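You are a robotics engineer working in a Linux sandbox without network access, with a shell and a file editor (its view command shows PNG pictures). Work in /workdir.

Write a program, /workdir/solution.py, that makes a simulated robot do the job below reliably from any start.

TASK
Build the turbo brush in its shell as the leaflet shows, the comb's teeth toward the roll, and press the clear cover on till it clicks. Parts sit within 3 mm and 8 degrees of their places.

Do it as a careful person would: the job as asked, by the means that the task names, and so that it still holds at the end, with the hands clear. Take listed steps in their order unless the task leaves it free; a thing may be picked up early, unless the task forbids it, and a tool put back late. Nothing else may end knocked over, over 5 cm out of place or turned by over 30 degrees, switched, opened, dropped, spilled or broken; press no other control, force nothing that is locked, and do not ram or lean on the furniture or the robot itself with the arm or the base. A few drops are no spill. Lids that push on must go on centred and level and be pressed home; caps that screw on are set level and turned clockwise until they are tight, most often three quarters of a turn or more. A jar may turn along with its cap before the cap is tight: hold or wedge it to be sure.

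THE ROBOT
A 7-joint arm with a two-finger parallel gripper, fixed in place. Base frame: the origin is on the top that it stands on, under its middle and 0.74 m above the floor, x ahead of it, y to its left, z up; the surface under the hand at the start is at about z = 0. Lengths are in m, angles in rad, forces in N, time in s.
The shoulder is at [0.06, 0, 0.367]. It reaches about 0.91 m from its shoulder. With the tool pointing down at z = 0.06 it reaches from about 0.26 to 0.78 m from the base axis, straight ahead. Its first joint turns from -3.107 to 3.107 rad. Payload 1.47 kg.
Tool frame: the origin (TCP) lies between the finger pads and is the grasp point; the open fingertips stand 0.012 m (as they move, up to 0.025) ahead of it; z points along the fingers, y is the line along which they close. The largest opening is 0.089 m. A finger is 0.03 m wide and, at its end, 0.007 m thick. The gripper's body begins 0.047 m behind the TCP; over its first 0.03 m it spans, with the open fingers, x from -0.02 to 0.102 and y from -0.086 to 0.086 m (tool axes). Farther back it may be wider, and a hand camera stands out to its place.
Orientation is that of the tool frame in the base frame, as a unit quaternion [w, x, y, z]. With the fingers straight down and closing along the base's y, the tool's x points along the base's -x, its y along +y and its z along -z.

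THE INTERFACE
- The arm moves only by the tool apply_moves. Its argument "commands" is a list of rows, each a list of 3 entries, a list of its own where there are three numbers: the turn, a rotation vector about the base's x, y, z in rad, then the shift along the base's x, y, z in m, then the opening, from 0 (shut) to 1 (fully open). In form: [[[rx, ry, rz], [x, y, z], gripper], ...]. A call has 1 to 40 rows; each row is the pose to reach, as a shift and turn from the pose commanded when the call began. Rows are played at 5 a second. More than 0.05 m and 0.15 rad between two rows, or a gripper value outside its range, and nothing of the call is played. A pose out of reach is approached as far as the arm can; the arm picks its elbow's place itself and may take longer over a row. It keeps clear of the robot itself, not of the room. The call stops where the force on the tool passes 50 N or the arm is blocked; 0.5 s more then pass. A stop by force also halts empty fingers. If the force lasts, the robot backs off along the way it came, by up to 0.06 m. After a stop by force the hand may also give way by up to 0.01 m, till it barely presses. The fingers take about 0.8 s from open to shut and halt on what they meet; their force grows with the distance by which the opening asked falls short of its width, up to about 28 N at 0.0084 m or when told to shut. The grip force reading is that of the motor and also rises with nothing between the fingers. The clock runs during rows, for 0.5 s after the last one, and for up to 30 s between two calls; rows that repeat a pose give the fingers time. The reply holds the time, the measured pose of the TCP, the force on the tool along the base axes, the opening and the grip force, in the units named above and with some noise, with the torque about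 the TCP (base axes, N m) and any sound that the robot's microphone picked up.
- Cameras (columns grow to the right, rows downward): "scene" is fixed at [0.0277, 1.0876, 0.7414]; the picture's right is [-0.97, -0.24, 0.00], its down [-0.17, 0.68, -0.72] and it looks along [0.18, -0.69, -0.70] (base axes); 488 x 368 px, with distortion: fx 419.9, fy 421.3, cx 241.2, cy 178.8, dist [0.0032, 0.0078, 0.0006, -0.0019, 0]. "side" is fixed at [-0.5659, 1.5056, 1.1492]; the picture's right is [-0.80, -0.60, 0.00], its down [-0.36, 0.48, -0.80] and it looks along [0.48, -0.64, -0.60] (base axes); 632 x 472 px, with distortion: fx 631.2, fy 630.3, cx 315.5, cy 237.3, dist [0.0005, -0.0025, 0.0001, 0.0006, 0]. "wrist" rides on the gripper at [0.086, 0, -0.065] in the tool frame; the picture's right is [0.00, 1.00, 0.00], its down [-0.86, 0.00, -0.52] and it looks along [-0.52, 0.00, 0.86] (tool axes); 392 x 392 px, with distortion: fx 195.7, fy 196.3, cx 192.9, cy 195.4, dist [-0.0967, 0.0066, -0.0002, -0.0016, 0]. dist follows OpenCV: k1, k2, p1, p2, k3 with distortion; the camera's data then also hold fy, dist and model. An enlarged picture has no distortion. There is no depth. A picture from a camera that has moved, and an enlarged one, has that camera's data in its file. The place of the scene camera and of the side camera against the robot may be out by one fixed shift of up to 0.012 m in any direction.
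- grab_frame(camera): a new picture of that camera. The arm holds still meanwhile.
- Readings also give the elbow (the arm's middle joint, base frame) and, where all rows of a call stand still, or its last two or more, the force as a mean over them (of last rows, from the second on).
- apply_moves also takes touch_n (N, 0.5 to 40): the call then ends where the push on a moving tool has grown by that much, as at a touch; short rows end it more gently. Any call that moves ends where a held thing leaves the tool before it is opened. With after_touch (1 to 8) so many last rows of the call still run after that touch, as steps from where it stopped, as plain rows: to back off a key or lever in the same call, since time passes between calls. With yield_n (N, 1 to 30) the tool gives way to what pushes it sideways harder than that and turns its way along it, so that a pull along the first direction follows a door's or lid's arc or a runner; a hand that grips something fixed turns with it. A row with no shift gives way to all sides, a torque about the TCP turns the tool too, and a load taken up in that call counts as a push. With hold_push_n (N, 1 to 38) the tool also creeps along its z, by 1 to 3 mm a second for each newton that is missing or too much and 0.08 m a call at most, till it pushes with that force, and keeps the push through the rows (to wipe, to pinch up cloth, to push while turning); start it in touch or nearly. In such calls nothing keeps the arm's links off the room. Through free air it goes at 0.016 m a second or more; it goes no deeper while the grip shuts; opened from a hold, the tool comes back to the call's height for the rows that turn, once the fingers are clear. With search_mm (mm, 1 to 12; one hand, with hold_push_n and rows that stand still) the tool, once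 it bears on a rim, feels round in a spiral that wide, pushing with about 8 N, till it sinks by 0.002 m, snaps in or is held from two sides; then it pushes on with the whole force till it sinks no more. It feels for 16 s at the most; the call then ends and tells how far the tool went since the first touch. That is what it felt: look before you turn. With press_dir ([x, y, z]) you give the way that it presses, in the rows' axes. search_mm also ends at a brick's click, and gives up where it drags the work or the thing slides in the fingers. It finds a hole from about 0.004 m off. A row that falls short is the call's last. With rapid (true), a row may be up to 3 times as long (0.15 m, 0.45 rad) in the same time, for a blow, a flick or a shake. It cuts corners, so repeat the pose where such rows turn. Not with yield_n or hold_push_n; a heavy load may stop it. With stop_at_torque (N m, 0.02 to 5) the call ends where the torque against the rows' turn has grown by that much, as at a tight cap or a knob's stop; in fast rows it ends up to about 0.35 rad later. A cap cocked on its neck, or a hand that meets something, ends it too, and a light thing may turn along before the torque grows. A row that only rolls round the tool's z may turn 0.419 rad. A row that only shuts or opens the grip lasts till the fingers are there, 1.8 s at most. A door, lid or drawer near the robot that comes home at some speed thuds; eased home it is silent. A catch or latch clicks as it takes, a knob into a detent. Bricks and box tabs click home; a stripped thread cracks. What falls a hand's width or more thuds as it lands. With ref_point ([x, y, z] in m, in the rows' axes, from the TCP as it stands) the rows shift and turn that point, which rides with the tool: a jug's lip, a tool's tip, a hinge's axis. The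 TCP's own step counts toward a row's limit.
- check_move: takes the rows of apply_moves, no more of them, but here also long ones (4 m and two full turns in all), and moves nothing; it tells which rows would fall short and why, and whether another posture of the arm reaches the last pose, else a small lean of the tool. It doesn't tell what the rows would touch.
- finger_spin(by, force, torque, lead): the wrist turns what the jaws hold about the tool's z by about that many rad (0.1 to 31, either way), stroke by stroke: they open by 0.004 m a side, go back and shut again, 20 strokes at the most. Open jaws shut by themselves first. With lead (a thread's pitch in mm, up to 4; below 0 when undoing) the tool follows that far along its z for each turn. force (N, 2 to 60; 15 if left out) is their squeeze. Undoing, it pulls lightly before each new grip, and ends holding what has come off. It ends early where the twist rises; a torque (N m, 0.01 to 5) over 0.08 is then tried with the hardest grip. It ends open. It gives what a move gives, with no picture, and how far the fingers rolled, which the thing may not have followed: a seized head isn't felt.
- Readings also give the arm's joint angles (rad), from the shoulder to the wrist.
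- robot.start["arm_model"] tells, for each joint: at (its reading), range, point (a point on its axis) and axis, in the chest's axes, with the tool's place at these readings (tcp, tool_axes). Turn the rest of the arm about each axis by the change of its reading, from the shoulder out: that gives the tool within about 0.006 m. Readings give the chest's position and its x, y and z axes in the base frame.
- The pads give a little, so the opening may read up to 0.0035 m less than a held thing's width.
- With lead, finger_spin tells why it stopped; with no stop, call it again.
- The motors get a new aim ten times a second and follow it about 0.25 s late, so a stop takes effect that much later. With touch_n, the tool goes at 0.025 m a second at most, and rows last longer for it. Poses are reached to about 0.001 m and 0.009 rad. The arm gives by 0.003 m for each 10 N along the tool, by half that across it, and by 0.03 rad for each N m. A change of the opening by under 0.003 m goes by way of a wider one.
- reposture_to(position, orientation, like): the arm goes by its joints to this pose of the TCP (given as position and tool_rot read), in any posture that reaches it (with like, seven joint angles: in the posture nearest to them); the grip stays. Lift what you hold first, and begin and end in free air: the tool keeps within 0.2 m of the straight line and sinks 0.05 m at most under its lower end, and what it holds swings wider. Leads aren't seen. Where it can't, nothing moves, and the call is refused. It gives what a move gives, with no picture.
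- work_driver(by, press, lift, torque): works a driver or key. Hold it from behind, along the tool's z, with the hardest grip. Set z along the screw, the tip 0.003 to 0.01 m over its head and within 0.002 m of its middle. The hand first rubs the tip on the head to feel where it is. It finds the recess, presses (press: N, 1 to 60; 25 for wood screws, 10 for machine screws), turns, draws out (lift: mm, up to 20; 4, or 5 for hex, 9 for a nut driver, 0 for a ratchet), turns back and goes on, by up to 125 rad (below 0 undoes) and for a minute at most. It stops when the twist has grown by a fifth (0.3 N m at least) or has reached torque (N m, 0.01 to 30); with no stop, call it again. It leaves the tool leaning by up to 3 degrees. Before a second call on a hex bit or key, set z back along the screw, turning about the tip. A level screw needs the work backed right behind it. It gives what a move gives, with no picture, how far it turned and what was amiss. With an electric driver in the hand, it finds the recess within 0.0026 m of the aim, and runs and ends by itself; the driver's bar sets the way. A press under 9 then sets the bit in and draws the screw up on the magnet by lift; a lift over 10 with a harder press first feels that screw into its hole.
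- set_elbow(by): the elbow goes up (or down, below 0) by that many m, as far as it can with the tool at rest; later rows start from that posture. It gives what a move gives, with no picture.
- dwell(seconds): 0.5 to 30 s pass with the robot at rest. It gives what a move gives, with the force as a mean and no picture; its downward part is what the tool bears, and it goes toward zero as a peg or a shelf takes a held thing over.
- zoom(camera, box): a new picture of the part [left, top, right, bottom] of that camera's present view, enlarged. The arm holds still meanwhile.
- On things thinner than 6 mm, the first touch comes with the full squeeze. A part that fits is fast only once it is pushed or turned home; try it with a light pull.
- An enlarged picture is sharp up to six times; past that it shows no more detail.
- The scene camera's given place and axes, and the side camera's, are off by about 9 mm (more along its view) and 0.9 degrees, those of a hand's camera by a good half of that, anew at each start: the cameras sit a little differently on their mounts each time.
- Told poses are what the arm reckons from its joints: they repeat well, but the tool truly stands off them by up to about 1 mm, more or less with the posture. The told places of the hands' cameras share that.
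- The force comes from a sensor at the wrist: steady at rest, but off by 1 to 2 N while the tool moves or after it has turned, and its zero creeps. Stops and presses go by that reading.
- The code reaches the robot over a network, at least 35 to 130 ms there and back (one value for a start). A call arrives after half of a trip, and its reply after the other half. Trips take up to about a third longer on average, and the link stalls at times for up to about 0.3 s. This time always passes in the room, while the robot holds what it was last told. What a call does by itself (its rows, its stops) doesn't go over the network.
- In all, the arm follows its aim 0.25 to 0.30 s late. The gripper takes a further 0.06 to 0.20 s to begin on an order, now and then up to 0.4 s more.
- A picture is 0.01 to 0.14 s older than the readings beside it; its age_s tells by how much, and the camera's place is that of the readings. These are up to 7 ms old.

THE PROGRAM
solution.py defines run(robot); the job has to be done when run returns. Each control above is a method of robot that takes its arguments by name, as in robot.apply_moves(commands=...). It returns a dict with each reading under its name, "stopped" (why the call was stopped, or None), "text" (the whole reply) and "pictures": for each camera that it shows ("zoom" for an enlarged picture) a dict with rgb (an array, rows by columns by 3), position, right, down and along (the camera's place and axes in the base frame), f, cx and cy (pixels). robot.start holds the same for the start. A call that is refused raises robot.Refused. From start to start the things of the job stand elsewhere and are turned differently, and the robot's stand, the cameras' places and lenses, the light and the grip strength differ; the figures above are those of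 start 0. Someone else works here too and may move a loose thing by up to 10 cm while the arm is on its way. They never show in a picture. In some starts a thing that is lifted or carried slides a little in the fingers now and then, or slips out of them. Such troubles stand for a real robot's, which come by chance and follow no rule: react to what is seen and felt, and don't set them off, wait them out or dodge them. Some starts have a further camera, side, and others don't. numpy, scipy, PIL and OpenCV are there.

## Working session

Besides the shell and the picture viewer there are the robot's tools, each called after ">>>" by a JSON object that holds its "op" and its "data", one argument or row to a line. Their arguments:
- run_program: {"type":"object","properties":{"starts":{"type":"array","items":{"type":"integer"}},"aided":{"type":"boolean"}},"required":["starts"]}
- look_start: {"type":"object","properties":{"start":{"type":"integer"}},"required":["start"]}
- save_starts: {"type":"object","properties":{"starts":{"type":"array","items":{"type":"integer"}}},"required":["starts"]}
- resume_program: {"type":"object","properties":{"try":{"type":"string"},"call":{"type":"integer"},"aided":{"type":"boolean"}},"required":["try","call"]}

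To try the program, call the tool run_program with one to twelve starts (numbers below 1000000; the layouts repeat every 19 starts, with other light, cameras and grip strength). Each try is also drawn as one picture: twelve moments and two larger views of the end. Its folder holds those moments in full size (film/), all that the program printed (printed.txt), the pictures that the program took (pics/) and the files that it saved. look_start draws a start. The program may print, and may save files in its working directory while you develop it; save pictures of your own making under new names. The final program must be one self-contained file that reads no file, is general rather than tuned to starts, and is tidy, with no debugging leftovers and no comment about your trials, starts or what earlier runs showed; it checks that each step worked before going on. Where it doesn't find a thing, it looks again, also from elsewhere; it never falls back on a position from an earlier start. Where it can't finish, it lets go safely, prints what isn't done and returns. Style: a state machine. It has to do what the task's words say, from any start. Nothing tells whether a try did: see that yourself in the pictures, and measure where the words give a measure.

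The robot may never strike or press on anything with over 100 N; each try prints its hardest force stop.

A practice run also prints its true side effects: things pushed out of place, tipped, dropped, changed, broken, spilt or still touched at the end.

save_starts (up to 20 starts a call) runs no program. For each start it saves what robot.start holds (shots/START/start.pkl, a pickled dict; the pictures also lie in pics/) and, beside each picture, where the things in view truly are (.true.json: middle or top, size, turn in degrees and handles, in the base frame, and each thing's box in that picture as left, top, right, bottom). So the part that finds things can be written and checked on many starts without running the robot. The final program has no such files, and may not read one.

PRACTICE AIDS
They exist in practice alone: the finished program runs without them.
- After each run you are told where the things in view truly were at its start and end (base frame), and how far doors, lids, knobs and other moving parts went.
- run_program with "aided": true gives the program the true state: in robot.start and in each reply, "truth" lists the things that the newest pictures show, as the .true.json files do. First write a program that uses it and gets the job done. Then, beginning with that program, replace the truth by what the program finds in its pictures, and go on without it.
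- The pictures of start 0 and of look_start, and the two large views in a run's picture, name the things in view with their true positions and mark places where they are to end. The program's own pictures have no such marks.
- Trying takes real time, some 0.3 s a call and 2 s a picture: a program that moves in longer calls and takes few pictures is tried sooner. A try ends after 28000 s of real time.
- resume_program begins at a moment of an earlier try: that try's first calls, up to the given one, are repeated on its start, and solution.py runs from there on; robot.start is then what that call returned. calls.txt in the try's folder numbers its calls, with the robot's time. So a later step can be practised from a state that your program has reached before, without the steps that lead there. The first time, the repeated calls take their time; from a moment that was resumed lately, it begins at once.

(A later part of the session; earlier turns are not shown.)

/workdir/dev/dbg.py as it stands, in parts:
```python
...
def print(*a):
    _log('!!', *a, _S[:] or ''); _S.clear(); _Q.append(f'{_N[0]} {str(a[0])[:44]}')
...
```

>>> {"op": "run_program", "data": {
  "starts": [245,252,253,254,255,256,257,258,259,260,261],
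  "aided": false
}}

```text
start 245: the program ran to its end; ended at 872 s after 517 calls; force stops 0; side effects: none; picture: runs/050_start245/film.png
truly, at the start (base frame, m): red comb middle [0.155, -0.364, 0.024], turned -121.0 degrees; bearing block middle [0.313, -0.227, 0.013], turned -67.0 degrees; bearing block middle [0.251, -0.244, 0.013], turned -27.0 degrees; small brush roll middle [0.208, 0.106, 0.034], turned -89.0 degrees; green turbine middle [0.288, 0.109, 0.034], turned -89.0 degrees; orange gear middle [0.378, 0.153, 0.034], turned -89.0 degrees; hose neck middle [0.436, 0.259, 0.019], turned -3.0 degrees; clear turbo brush cover middle [0.324, -0.372, 0.029], turned -105.0 degrees; turbo brush leaflet middle [0.583, -0.167, 0.133], turned -89.0 degrees; axle board middle [0.303, 0.107, 0.019], turned -89.0 degrees; turbo brush shell middle [0.258, -0.105, 0.026], turned -90.0 degrees
truly, at the end (base frame, m): red comb middle [0.191, -0.104, 0.028], turned -90.0 degrees; bearing block middle [0.212, -0.173, 0.026], turned -90.0 degrees; bearing block middle [0.212, -0.037, 0.026], turned 90.0 degrees; small brush roll middle [0.211, -0.105, 0.028], turned -90.0 degrees; green turbine middle [0.27, -0.088, 0.036], turned -90.0 degrees; orange gear middle [0.242, -0.049, 0.036], turned 90.0 degrees; hose neck middle [0.332, -0.104, 0.035], turned -90.0 degrees; clear turbo brush cover middle [0.244, -0.105, 0.05], turned -90.0 degrees; turbo brush shell middle [0.258, -0.105, 0.026], turned -90.0 degrees; axle board middle [0.303, 0.107, 0.019], turned -89.0 degrees; turbo brush leaflet middle [0.583, -0.167, 0.133], turned -89.0 degrees; comb board middle [0.129, -0.349, 0.011], turned -121.0 degrees
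The brush is built and its cover is on.

start 252: the program ran to its end; ended at 727 s after 435 calls; force stops 0; side effects: none; picture: runs/050_start252/film.png
truly, at the start (base frame, m): red comb middle [0.142, -0.337, 0.024], turned -120.0 degrees; bearing block middle [0.238, -0.252, 0.013], turned 14.0 degrees; bearing block middle [0.311, -0.26, 0.013], turned 24.0 degrees; small brush roll middle [0.2, 0.112, 0.034], turned -81.0 degrees; green turbine middle [0.279, 0.126, 0.034], turned -81.0 degrees; orange gear middle [0.361, 0.183, 0.034], turned -81.0 degrees; hose neck middle [0.465, 0.187, 0.019], turned 121.0 degrees; clear turbo brush cover middle [0.319, -0.4, 0.029], turned 90.0 degrees; turbo brush leaflet middle [0.586, -0.105, 0.133], turned -90.0 degrees; axle board middle [0.293, 0.127, 0.019], turned -81.0 degrees; turbo brush shell middle [0.258, -0.105, 0.026], turned -90.0 degrees
truly, at the end (base frame, m): red comb middle [0.191, -0.106, 0.028], turned -90.0 degrees; bearing block middle [0.212, -0.038, 0.026], turned -90.0 degrees; bearing block middle [0.212, -0.173, 0.026], turned 90.0 degrees; small brush roll middle [0.212, -0.106, 0.028], turned -90.0 degrees; green turbine middle [0.27, -0.089, 0.036], turned -90.0 degrees; orange gear middle [0.243, -0.049, 0.036], turned -90.0 degrees; hose neck middle [0.332, -0.105, 0.035], turned 90.0 degrees; clear turbo brush cover middle [0.244, -0.105, 0.05], turned -90.0 degrees; turbo brush shell middle [0.258, -0.105, 0.026], turned -90.0 degrees; axle board middle [0.294, 0.127, 0.019], turned -81.0 degrees; comb board middle [0.116, -0.322, 0.011], turned -121.0 degrees; turbo brush leaflet middle [0.586, -0.105, 0.133], turned -90.0 degrees
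The brush is built and its cover is on.

start 253: the program ran to its end; ended at 693 s after 427 calls; force stops 0; side effects: none; picture: runs/050_start253/film.png
truly, at the start (base frame, m): red comb middle [0.128, -0.313, 0.024], turned -109.0 degrees; bearing block middle [0.243, -0.241, 0.013], turned 32.0 degrees; bearing block middle [0.28, -0.26, 0.013], turned 134.0 degrees; small brush roll middle [0.225, 0.144, 0.034], turned -87.0 degrees; green turbine middle [0.305, 0.149, 0.034], turned -87.0 degrees; orange gear middle [0.393, 0.197, 0.034], turned -87.0 degrees; hose neck middle [0.453, 0.0, 0.019], turned -73.0 degrees; clear turbo brush cover middle [0.365, -0.41, 0.029], turned 179.0 degrees; turbo brush shell middle [0.258, -0.105, 0.026], turned -90.0 degrees; comb board middle [0.099, -0.303, 0.011], turned -109.0 degrees; turbo brush leaflet middle [0.586, -0.105, 0.133], turned -90.0 degrees
truly, at the end (base frame, m): red comb middle [0.191, -0.106, 0.028], turned -90.0 degrees; bearing block middle [0.212, -0.173, 0.026], turned 90.0 degrees; bearing block middle [0.213, -0.037, 0.026], turned 90.0 degrees; small brush roll middle [0.212, -0.105, 0.028], turned -90.0 degrees; green turbine middle [0.27, -0.089, 0.036], turned -90.0 degrees; orange gear middle [0.243, -0.049, 0.036], turned 90.0 degrees; hose neck middle [0.331, -0.105, 0.035], turned 90.0 degrees; clear turbo brush cover middle [0.244, -0.105, 0.05], turned -90.0 degrees; turbo brush shell middle [0.258, -0.105, 0.026], turned -90.0 degrees; comb board middle [0.099, -0.303, 0.011], turned -109.0 degrees; axle board middle [0.32, 0.149, 0.019], turned -87.0 degrees; turbo brush leaflet middle [0.586, -0.105, 0.133], turned -90.0 degrees
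The brush is built and its cover is on.

start 254: the program ran to its end; ended at 587 s after 410 calls; force stops 0; side effects: none; picture: runs/050_start254/film.png
truly, at the start (base frame, m): red comb middle [0.232, -0.255, 0.024], turned -179.0 degrees; bearing block middle [0.493, -0.126, 0.013], turned -37.0 degrees; bearing block middle [0.369, -0.166, 0.013], turned 67.0 degrees; small brush roll middle [0.693, -0.19, 0.034], turned -179.0 degrees; green turbine middle [0.696, -0.27, 0.034], turned -179.0 degrees; orange gear middle [0.74, -0.36, 0.034], turned -179.0 degrees; hose neck middle [0.489, -0.395, 0.019], turned -35.0 degrees; clear turbo brush cover middle [0.258, -0.367, 0.029], turned 178.0 degrees; turbo brush shell middle [0.495, -0.258, 0.026], turned 180.0 degrees; comb board middle [0.231, -0.225, 0.011], turned -179.0 degrees
truly, at the end (base frame, m): red comb middle [0.496, -0.191, 0.028], turned -180.0 degrees; bearing block middle [0.428, -0.212, 0.026], turned 180.0 degrees; bearing block middle [0.563, -0.212, 0.026], turned 180.0 degrees; small brush roll middle [0.496, -0.212, 0.028], turned 180.0 degrees; green turbine middle [0.512, -0.27, 0.036], turned 180.0 degrees; orange gear middle [0.552, -0.243, 0.036], turned -180.0 degrees; hose neck middle [0.496, -0.331, 0.035], turned 180.0 degrees; clear turbo brush cover middle [0.496, -0.244, 0.05], turned -180.0 degrees; turbo brush shell middle [0.495, -0.258, 0.026], turned 180.0 degrees; axle board middle [0.694, -0.285, 0.019], turned -179.0 degrees; turbo brush leaflet middle [0.544, -0.567, 0.133], turned 178.0 degrees; comb board middle [0.231, -0.225, 0.011], turned -179.0 degrees
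The brush is built and its cover is on.

start 255: the program ran to its end; ended at 657 s after 439 calls; force stops 0; side effects: none; picture: runs/050_start255/film.png
truly, at the start (base frame, m): red comb middle [0.246, -0.257, 0.024], turned 180.0 degrees; bearing block middle [0.305, -0.11, 0.013], turned -16.0 degrees; bearing block middle [0.408, -0.406, 0.013], turned -75.0 degrees; small brush roll middle [0.719, -0.232, 0.034], turned 178.0 degrees; green turbine middle [0.718, -0.312, 0.034], turned 178.0 degrees; orange gear middle [0.758, -0.403, 0.034], turned 178.0 degrees; hose neck middle [0.479, -0.409, 0.019], turned 69.0 degrees; clear turbo brush cover middle [0.247, -0.386, 0.029], turned 178.0 degrees; turbo brush shell middle [0.495, -0.258, 0.026], turned 180.0 degrees; comb board middle [0.246, -0.227, 0.011], turned 180.0 degrees
truly, at the end (base frame, m): red comb middle [0.495, -0.191, 0.028], turned -180.0 degrees; bearing block middle [0.428, -0.212, 0.026], turned 0.0 degrees; bearing block middle [0.563, -0.212, 0.026], turned -180.0 degrees; small brush roll middle [0.495, -0.212, 0.028], turned -180.0 degrees; green turbine middle [0.511, -0.27, 0.036], turned -180.0 degrees; orange gear middle [0.552, -0.242, 0.036], turned 0.0 degrees; hose neck middle [0.495, -0.331, 0.035], turned -180.0 degrees; clear turbo brush cover middle [0.495, -0.244, 0.05], turned 180.0 degrees; turbo brush shell middle [0.495, -0.258, 0.026], turned -180.0 degrees; axle board middle [0.716, -0.327, 0.019], turned 178.0 degrees; comb board middle [0.246, -0.227, 0.011], turned 180.0 degrees; turbo brush leaflet middle [0.491, -0.58, 0.133], turned -180.0 degrees
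The brush is built and its cover is on.

start 256: the program ran to its end; ended at 652 s after 438 calls; force stops 0; side effects: none; picture: runs/050_start256/film.png
truly, at the start (base frame, m): red comb middle [0.716, 0.236, 0.024], turned 5.0 degrees; bearing block middle [0.376, 0.292, 0.013], turned 2.0 degrees; bearing block middle [0.421, 0.377, 0.013], turned 24.0 degrees; small brush roll middle [0.255, 0.145, 0.034], turned -3.0 degrees; green turbine middle [0.258, 0.225, 0.034], turned -3.0 degrees; orange gear middle [0.219, 0.317, 0.034], turned -3.0 degrees; hose neck middle [0.244, 0.431, 0.019], turned 50.0 degrees; clear turbo brush cover middle [0.801, 0.384, 0.029], turned -92.0 degrees; turbo brush shell middle [0.505, 0.208, 0.026], turned 0.0 degrees; turbo brush leaflet middle [0.505, 0.535, 0.133], turned 0.0 degrees; axle board middle [0.26, 0.239, 0.019], turned -3.0 degrees; comb board middle [0.718, 0.206, 0.011], turned 5.0 degrees
truly, at the end (base frame, m): red comb middle [0.505, 0.141, 0.028], turned 0.0 degrees; bearing block middle [0.437, 0.162, 0.026], turned 180.0 degrees; bearing block middle [0.573, 0.161, 0.026], turned 180.0 degrees; small brush roll middle [0.505, 0.161, 0.028], turned 0.0 degrees; green turbine middle [0.489, 0.218, 0.036], turned 0.0 degrees; orange gear middle [0.449, 0.192, 0.036], turned 0.0 degrees; hose neck middle [0.506, 0.28, 0.035], turned 0.0 degrees; clear turbo brush cover middle [0.505, 0.194, 0.05], turned 0.0 degrees; turbo brush shell middle [0.505, 0.208, 0.026], turned 0.0 degrees; comb board middle [0.718, 0.206, 0.011], turned 5.0 degrees; axle board middle [0.26, 0.239, 0.019], turned -3.0 degrees; turbo brush leaflet middle [0.505, 0.535, 0.133], turned 0.0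 degrees
The brush is built and its cover is on.

start 257: the program ran to its end; ended at 868 s after 577 calls; force stops 0; side effects: none; picture: runs/050_start257/film.png
truly, at the start (base frame, m): red comb middle [0.306, -0.026, 0.024], turned -114.0 degrees; bearing block middle [0.308, 0.201, 0.013], turned -43.0 degrees; bearing block middle [0.307, 0.049, 0.022], turned -48.0 degrees; small brush roll middle [0.538, 0.329, 0.034], turned -129.0 degrees; green turbine middle [0.601, 0.279, 0.034], turned -129.0 degrees; orange gear middle [0.698, 0.256, 0.034], turned -129.0 degrees; hose neck middle [0.615, 0.106, 0.019], turned -165.0 degrees; clear turbo brush cover middle [0.37, -0.162, 0.029], turned -140.0 degrees; turbo brush shell middle [0.462, 0.097, 0.026], turned -135.0 degrees; comb board middle [0.278, -0.014, 0.011], turned -114.0 degrees; axle board middle [0.611, 0.269, 0.019], turned -129.0 degrees
truly, at the end (base frame, m): red comb middle [0.414, 0.144, 0.028], turned -135.0 degrees; bearing block middle [0.382, 0.082, 0.026], turned -135.0 degrees; bearing block middle [0.478, 0.178, 0.026], turned 45.0 degrees; small brush roll middle [0.429, 0.13, 0.028], turned -135.0 degrees; green turbine middle [0.482, 0.101, 0.036], turned -135.0 degrees; orange gear middle [0.49, 0.148, 0.036], turned -135.0 degrees; hose neck middle [0.513, 0.046, 0.035], turned 45.0 degrees; clear turbo brush cover middle [0.452, 0.107, 0.05], turned -135.0 degrees; turbo brush shell middle [0.462, 0.097, 0.026], turned -135.0 degrees; comb board middle [0.279, -0.014, 0.011], turned -114.0 degrees; axle board middle [0.612, 0.268, 0.019], turned -129.0 degrees; turbo brush leaflet middle [0.662, -0.149, 0.133], turned -134.0 degrees
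CARRY: the arm did not arrive (the held thing left the tool; the commanded pose is now the measured one)
CARRY: the hand fell short (stopped in row 6: the held thing left the tool; the commanded pose is now the measured one)
The brush is built and its cover is on.

start 258: the program ran to its end; ended at 658 s after 428 calls; force stops 0; side effects: none; picture: runs/050_start258/film.png
truly, at the start (base frame, m): red comb middle [0.709, 0.067, 0.024], turned 25.0 degrees; bearing block middle [0.846, 0.18, 0.013], turned 35.0 degrees; bearing block middle [0.74, 0.164, 0.013], turned 73.0 degrees; small brush roll middle [0.289, 0.145, 0.034], turned 0.0 degrees; green turbine middle [0.288, 0.225, 0.034], turned 0.0 degrees; orange gear middle [0.244, 0.315, 0.034], turned 0.0 degrees; hose neck middle [0.564, 0.309, 0.019], turned -40.0 degrees; clear turbo brush cover middle [0.778, 0.286, 0.029], turned -4.0 degrees; turbo brush shell middle [0.505, 0.158, 0.026], turned 0.0 degrees; axle board middle [0.289, 0.239, 0.019], turned 0.0 degrees
truly, at the end (base frame, m): red comb middle [0.506, 0.091, 0.028], turned 0.0 degrees; bearing block middle [0.574, 0.112, 0.026], turned 0.0 degrees; bearing block middle [0.437, 0.112, 0.026], turned 0.0 degrees; small brush roll middle [0.505, 0.112, 0.028], turned 0.0 degrees; green turbine middle [0.489, 0.169, 0.036], turned 0.0 degrees; orange gear middle [0.449, 0.142, 0.036], turned -180.0 degrees; hose neck middle [0.505, 0.231, 0.035], turned 0.0 degrees; clear turbo brush cover middle [0.505, 0.144, 0.05], turned 0.0 degrees; turbo brush shell middle [0.505, 0.158, 0.026], turned 0.0 degrees; axle board middle [0.289, 0.239, 0.019], turned 0.0 degrees; comb board middle [0.721, 0.04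, 0.011], turned 25.0 degrees; turbo brush leaflet middle [0.505, 0.485, 0.133], turned 0.0 degrees
PICK: the hand fell short (out of reach)
The brush is built and its cover is on.

start 259: the program ran to its end; ended at 757 s after 485 calls; force stops 0; side effects: none; picture: runs/050_start259/film.png
truly, at the start (base frame, m): red comb middle [0.229, -0.46, 0.024], turned -93.0 degrees; bearing block middle [0.13, -0.137, 0.013], turned 6.0 degrees; bearing block middle [0.286, -0.417, 0.013], turned 95.0 degrees; small brush roll middle [0.212, 0.047, 0.034], turned -98.0 degrees; green turbine middle [0.292, 0.038, 0.034], turned -98.0 degrees; orange gear middle [0.386, 0.069, 0.034], turned -98.0 degrees; hose neck middle [0.472, 0.07, 0.023], turned -128.0 degrees; clear turbo brush cover middle [0.378, -0.426, 0.029], turned -91.0 degrees; turbo brush leaflet middle [0.568, -0.243, 0.133], turned -91.0 degrees; turbo brush shell middle [0.258, -0.205, 0.026], turned -90.0 degrees; axle board middle [0.306, 0.034, 0.019], turned -98.0 degrees
truly, at the end (base frame, m): red comb middle [0.19, -0.205, 0.028], turned -90.0 degrees; bearing block middle [0.212, -0.273, 0.026], turned 90.0 degrees; bearing block middle [0.212, -0.137, 0.026], turned 90.0 degrees; small brush roll middle [0.211, -0.206, 0.028], turned -90.0 degrees; green turbine middle [0.269, -0.189, 0.036], turned -90.0 degrees; orange gear middle [0.242, -0.149, 0.036], turned -90.0 degrees; hose neck middle [0.33, -0.206, 0.035], turned -90.0 degrees; clear turbo brush cover middle [0.244, -0.205, 0.05], turned -90.0 degrees; turbo brush shell middle [0.258, -0.205, 0.026], turned -90.0 degrees; axle board middle [0.306, 0.034, 0.019], turned -98.0 degrees; comb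 board middle [0.199, -0.458, 0.011], turned -93.0 degrees; turbo brush leaflet middle [0.568, -0.243, 0.133], turned -91.0 degrees
The brush is built and its cover is on.

start 260: the program ran to its end; ended at 638 s after 426 calls; force stops 0; side effects: none; picture: runs/050_start260/film.png
truly, at the start (base frame, m): red comb middle [0.693, 0.166, 0.024], turned -8.0 degrees; bearing block middle [0.526, 0.087, 0.013], turned -74.0 degrees; bearing block middle [0.67, 0.232, 0.013], turned 73.0 degrees; small brush roll middle [0.268, 0.231, 0.034], turned 6.0 degrees; green turbine middle [0.258, 0.311, 0.034], turned 6.0 degrees; orange gear middle [0.205, 0.396, 0.034], turned 6.0 degrees; hose neck middle [0.416, 0.39, 0.019], turned -45.0 degrees; clear turbo brush cover middle [0.738, 0.362, 0.029], turned 7.0 degrees; axle board middle [0.258, 0.325, 0.019], turned 6.0 degrees; turbo brush leaflet middle [0.505, 0.585, 0.133], turned 0.0 degrees; turbo brush shell middle [0.505, 0.258, 0.026], turned 0.0 degrees
truly, at the end (base frame, m): red comb middle [0.506, 0.191, 0.028], turned 0.0 degrees; bearing block middle [0.438, 0.212, 0.026], turned -180.0 degrees; bearing block middle [0.573, 0.212, 0.026], turned 180.0 degrees; small brush roll middle [0.506, 0.212, 0.028], turned 0.0 degrees; green turbine middle [0.49, 0.27, 0.036], turned 0.0 degrees; orange gear middle [0.449, 0.242, 0.036], turned -180.0 degrees; hose neck middle [0.506, 0.331, 0.035], turned 0.0 degrees; clear turbo brush cover middle [0.506, 0.244, 0.05], turned 0.0 degrees; turbo brush shell middle [0.506, 0.258, 0.026], turned 0.0 degrees; comb board middle [0.689, 0.136, 0.011], turned -8.0 degrees; axle board middle [0.258, 0.326, 0.019], turned 6.0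 degrees; turbo brush leaflet middle [0.505, 0.585, 0.133], turned 0.0 degrees
The brush is built and its cover is on.

start 261: the program ran to its end; ended at 594 s after 401 calls; force stops 0; side effects: none; picture: runs/050_start261/film.png
truly, at the start (base frame, m): red comb middle [0.257, -0.092, 0.024], turned -147.0 degrees; bearing block middle [0.229, 0.158, 0.013], turned -25.0 degrees; bearing block middle [0.314, 0.123, 0.013], turned -83.0 degrees; small brush roll middle [0.521, 0.364, 0.034], turned -146.0 degrees; green turbine middle [0.566, 0.299, 0.034], turned -146.0 degrees; orange gear middle [0.652, 0.248, 0.034], turned -146.0 degrees; hose neck middle [0.818, 0.143, 0.019], turned -143.0 degrees; clear turbo brush cover middle [0.364, -0.156, 0.029], turned -136.0 degrees; turbo brush leaflet middle [0.651, -0.162, 0.133], turned -137.0 degrees; turbo brush shell middle [0.462, 0.097, 0.026], turned -135.0 degrees; comb board middle [0.241, -0.067, 0.011], turned -147.0 degrees; white cone deck middle [0.228, -0.313, 0.01], turned -135.0 degrees
truly, at the end (base frame, m): red comb middle [0.414, 0.145, 0.028], turned -135.0 degrees; bearing block middle [0.477, 0.178, 0.026], turned -135.0 degrees; bearing block middle [0.381, 0.082, 0.026], turned 45.0 degrees; small brush roll middle [0.429, 0.13, 0.028], turned -135.0 degrees; green turbine middle [0.482, 0.101, 0.036], turned -135.0 degrees; orange gear middle [0.49, 0.148, 0.036], turned 45.0 degrees; hose neck middle [0.514, 0.046, 0.035], turned -135.0 degrees; clear turbo brush cover middle [0.452, 0.107, 0.05], turned -135.0 degrees; turbo brush shell middle [0.462, 0.097, 0.026], turned -135.0 degrees; axle board middle [0.573, 0.285, 0.019], turned -146.0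 degrees; comb board middle [0.241, -0.067, 0.011], turned -147.0 degrees; turbo brush leaflet middle [0.651, -0.162, 0.133], turned -137.0 degrees
The brush is built and its cover is on.
```

```bash
cd /workdir; cmp solution.py dev/final_v3.py && cmp solution.py runs/050_start261/solution.py && echo "same file as was run"; grep -c "open(\|pickle\|truth" solution.py; python - <<'EOT'
import numpy as np
E={245:[(191,-104,28,-90),(212,-173,26,-90),(212,-37,26,90),(211,-105,28,-90),(270,-88,36,-90),(242,-49,36,90),(332,-104,35,-90),(244,-105,50,-90),(258,-105,26,-90)],
252:[(191,-106,28,-90),(212,-38,26,-90),(212,-173,26,90),(212,-106,28,-90),(270,-89,36,-90),(243,-49,36,-90),(332,-105,35,90),(244,-105,50,-90),(258,-105,26,-90)],
253:[(191,-106,28,-90),(212,-173,26,90),(213,-37,26,90),(212,-105,28,-90),(270,-89,36,-90),(243,-49,36,90),(331,-105,35,90),(244,-105,50,-90),(258,-105,26,-90)],
254:[(496,-191,28,-180),(428,-212,26,180),(563,-212,26,180),(496,-212,28,180),(512,-270,36,180),(552,-243,36,-180),(496,-331,35,180),(496,-244,50,-180),(495,-258,26,180)],
255:[(495,-191,28,-180),(428,-212,26,0),(563,-212,26,-180),(495,-212,28,-180),(511,-270,36,-180),(552,-242,36,0),(495,-331,35,-180),(495,-244,50,180),(495,-258,26,-180)],
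256:[(505,141,28,0),(437,162,26,180),(573,161,26,180),(505,161,28,0),(489,218,36,0),(449,192,36,0),(506,280,35,0),(505,194,50,0),(505,208,26,0)],
257:[(414,144,28,-135),(382,82,26,-135),(478,178,26,45),(429,130,28,-135),(482,101,36,-135),(490,148,36,-135),(513,46,35,45),(452,107,50,-135),(462,97,26,-135)],
258:[(506,91,28,0),(574,112,26,0),(437,112,26,0),(505,112,28,0),(489,169,36,0),(449,142,36,-180),(505,231,35,0),(505,144,50,0),(505,158,26,0)],
259:[(190,-205,28,-90),(212,-273,26,90),(212,-137,26,90),(211,-206,28,-90),(269,-189,36,-90),(242,-149,36,-90),(330,-206,35,-90),(244,-205,50,-90),(258,-205,26,-90)],
260:[(506,191,28,0),(438,212,26,-180),(573,212,26,180),(506,212,28,0),(490,270,36,0),(449,242,36,-180),(506,331,35,0),(506,244,50,0),(506,258,26,0)],
261:[(414,145,28,-135),(477,178,26,-135),(381,82,26,45),(429,130,28,-135),(482,101,36,-135),(490,148,36,45),(514,46,35,-135),(452,107,50,-135),(462,97,26,-135)]}
seat=[(0,-67,28),(67.3,-46,25.5),(67.3,-46,25.5),(0,-46,28),(-16.35,11,35.7),(-56.25,-16,35.7),(0,72.6,35.5),(0,-14,50)]
for n,e in E.items():
    e=np.array(e,float); s=e[-1]; a=np.radians(s[3]); R=np.array([[np.cos(a),np.sin(a)],[-np.sin(a),np.cos(a)]])
    p=np.c_[(e[:-1,:2]-s[:2])@R.T,e[:-1,2]]; opp=p[1,0]*p[2,0]<0; p[1:3,0]=abs(p[1:3,0])
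    per=np.array([360,180,180,360,360,180,180,360]); d=abs((e[:-1,3]-s[3]+per/2)%per-per/2)
    print(n,'worst mm %.1f'%np.linalg.norm(p-seat,axis=1).max(),'worst deg %.0f'%d.max(),opp)
EOT
```

```text
same file as was run
0
245 worst mm 1.8 worst deg 0 True
252 worst mm 1.5 worst deg 0 True
253 worst mm 1.3 worst deg 0 True
254 worst mm 1.3 worst deg 0 True
255 worst mm 1.1 worst deg 0 True
256 worst mm 1.3 worst deg 0 True
257 worst mm 1.4 worst deg 0 True
258 worst mm 1.8 worst deg 0 True
259 worst mm 1.4 worst deg 0 True
260 worst mm 1.1 worst deg 0 True
261 worst mm 1.0 worst deg 0 True
```

View /workdir/runs/050_start257/film.png

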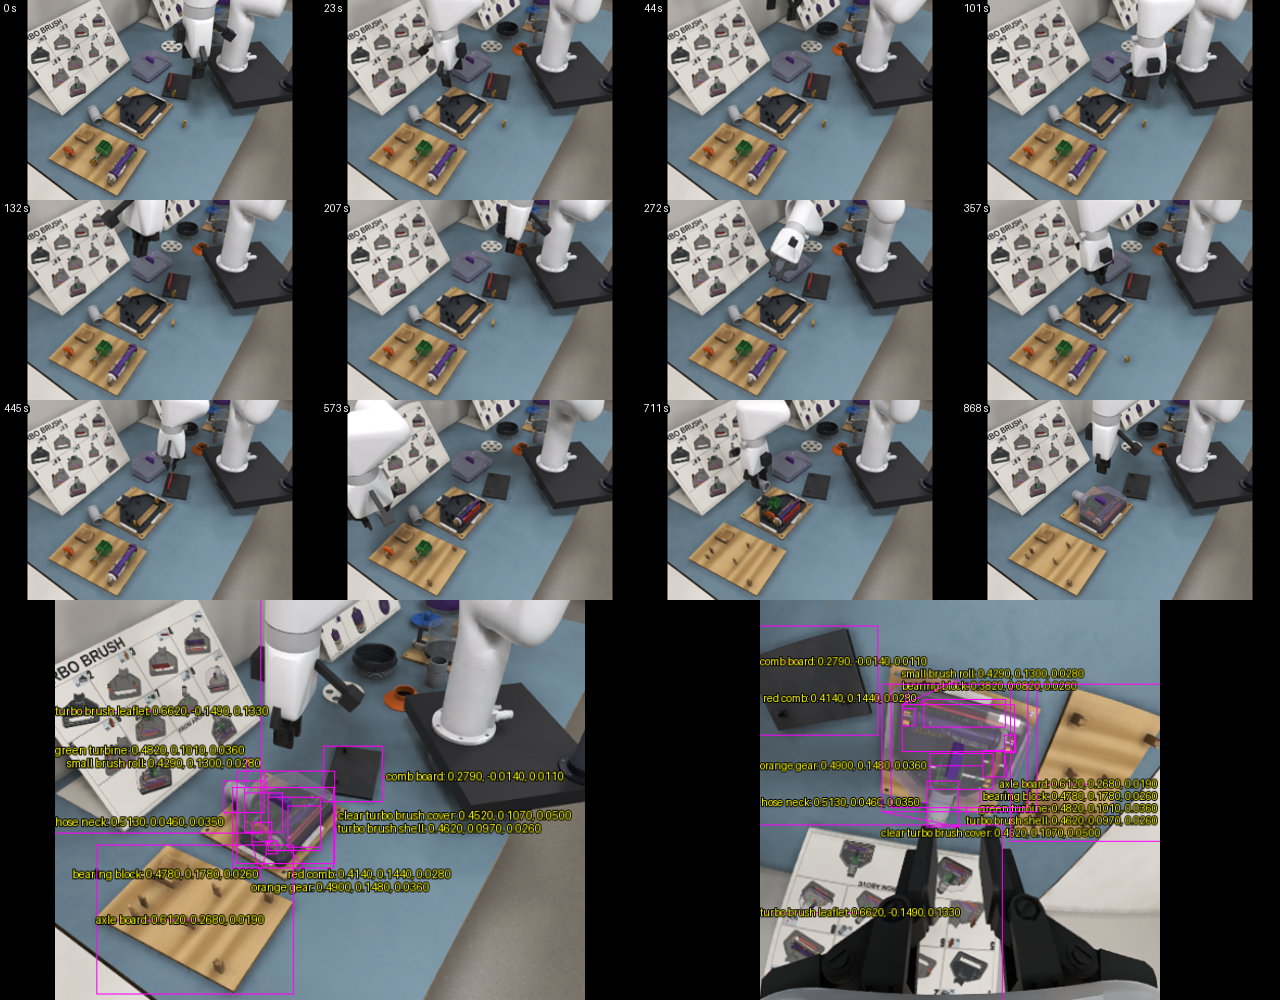

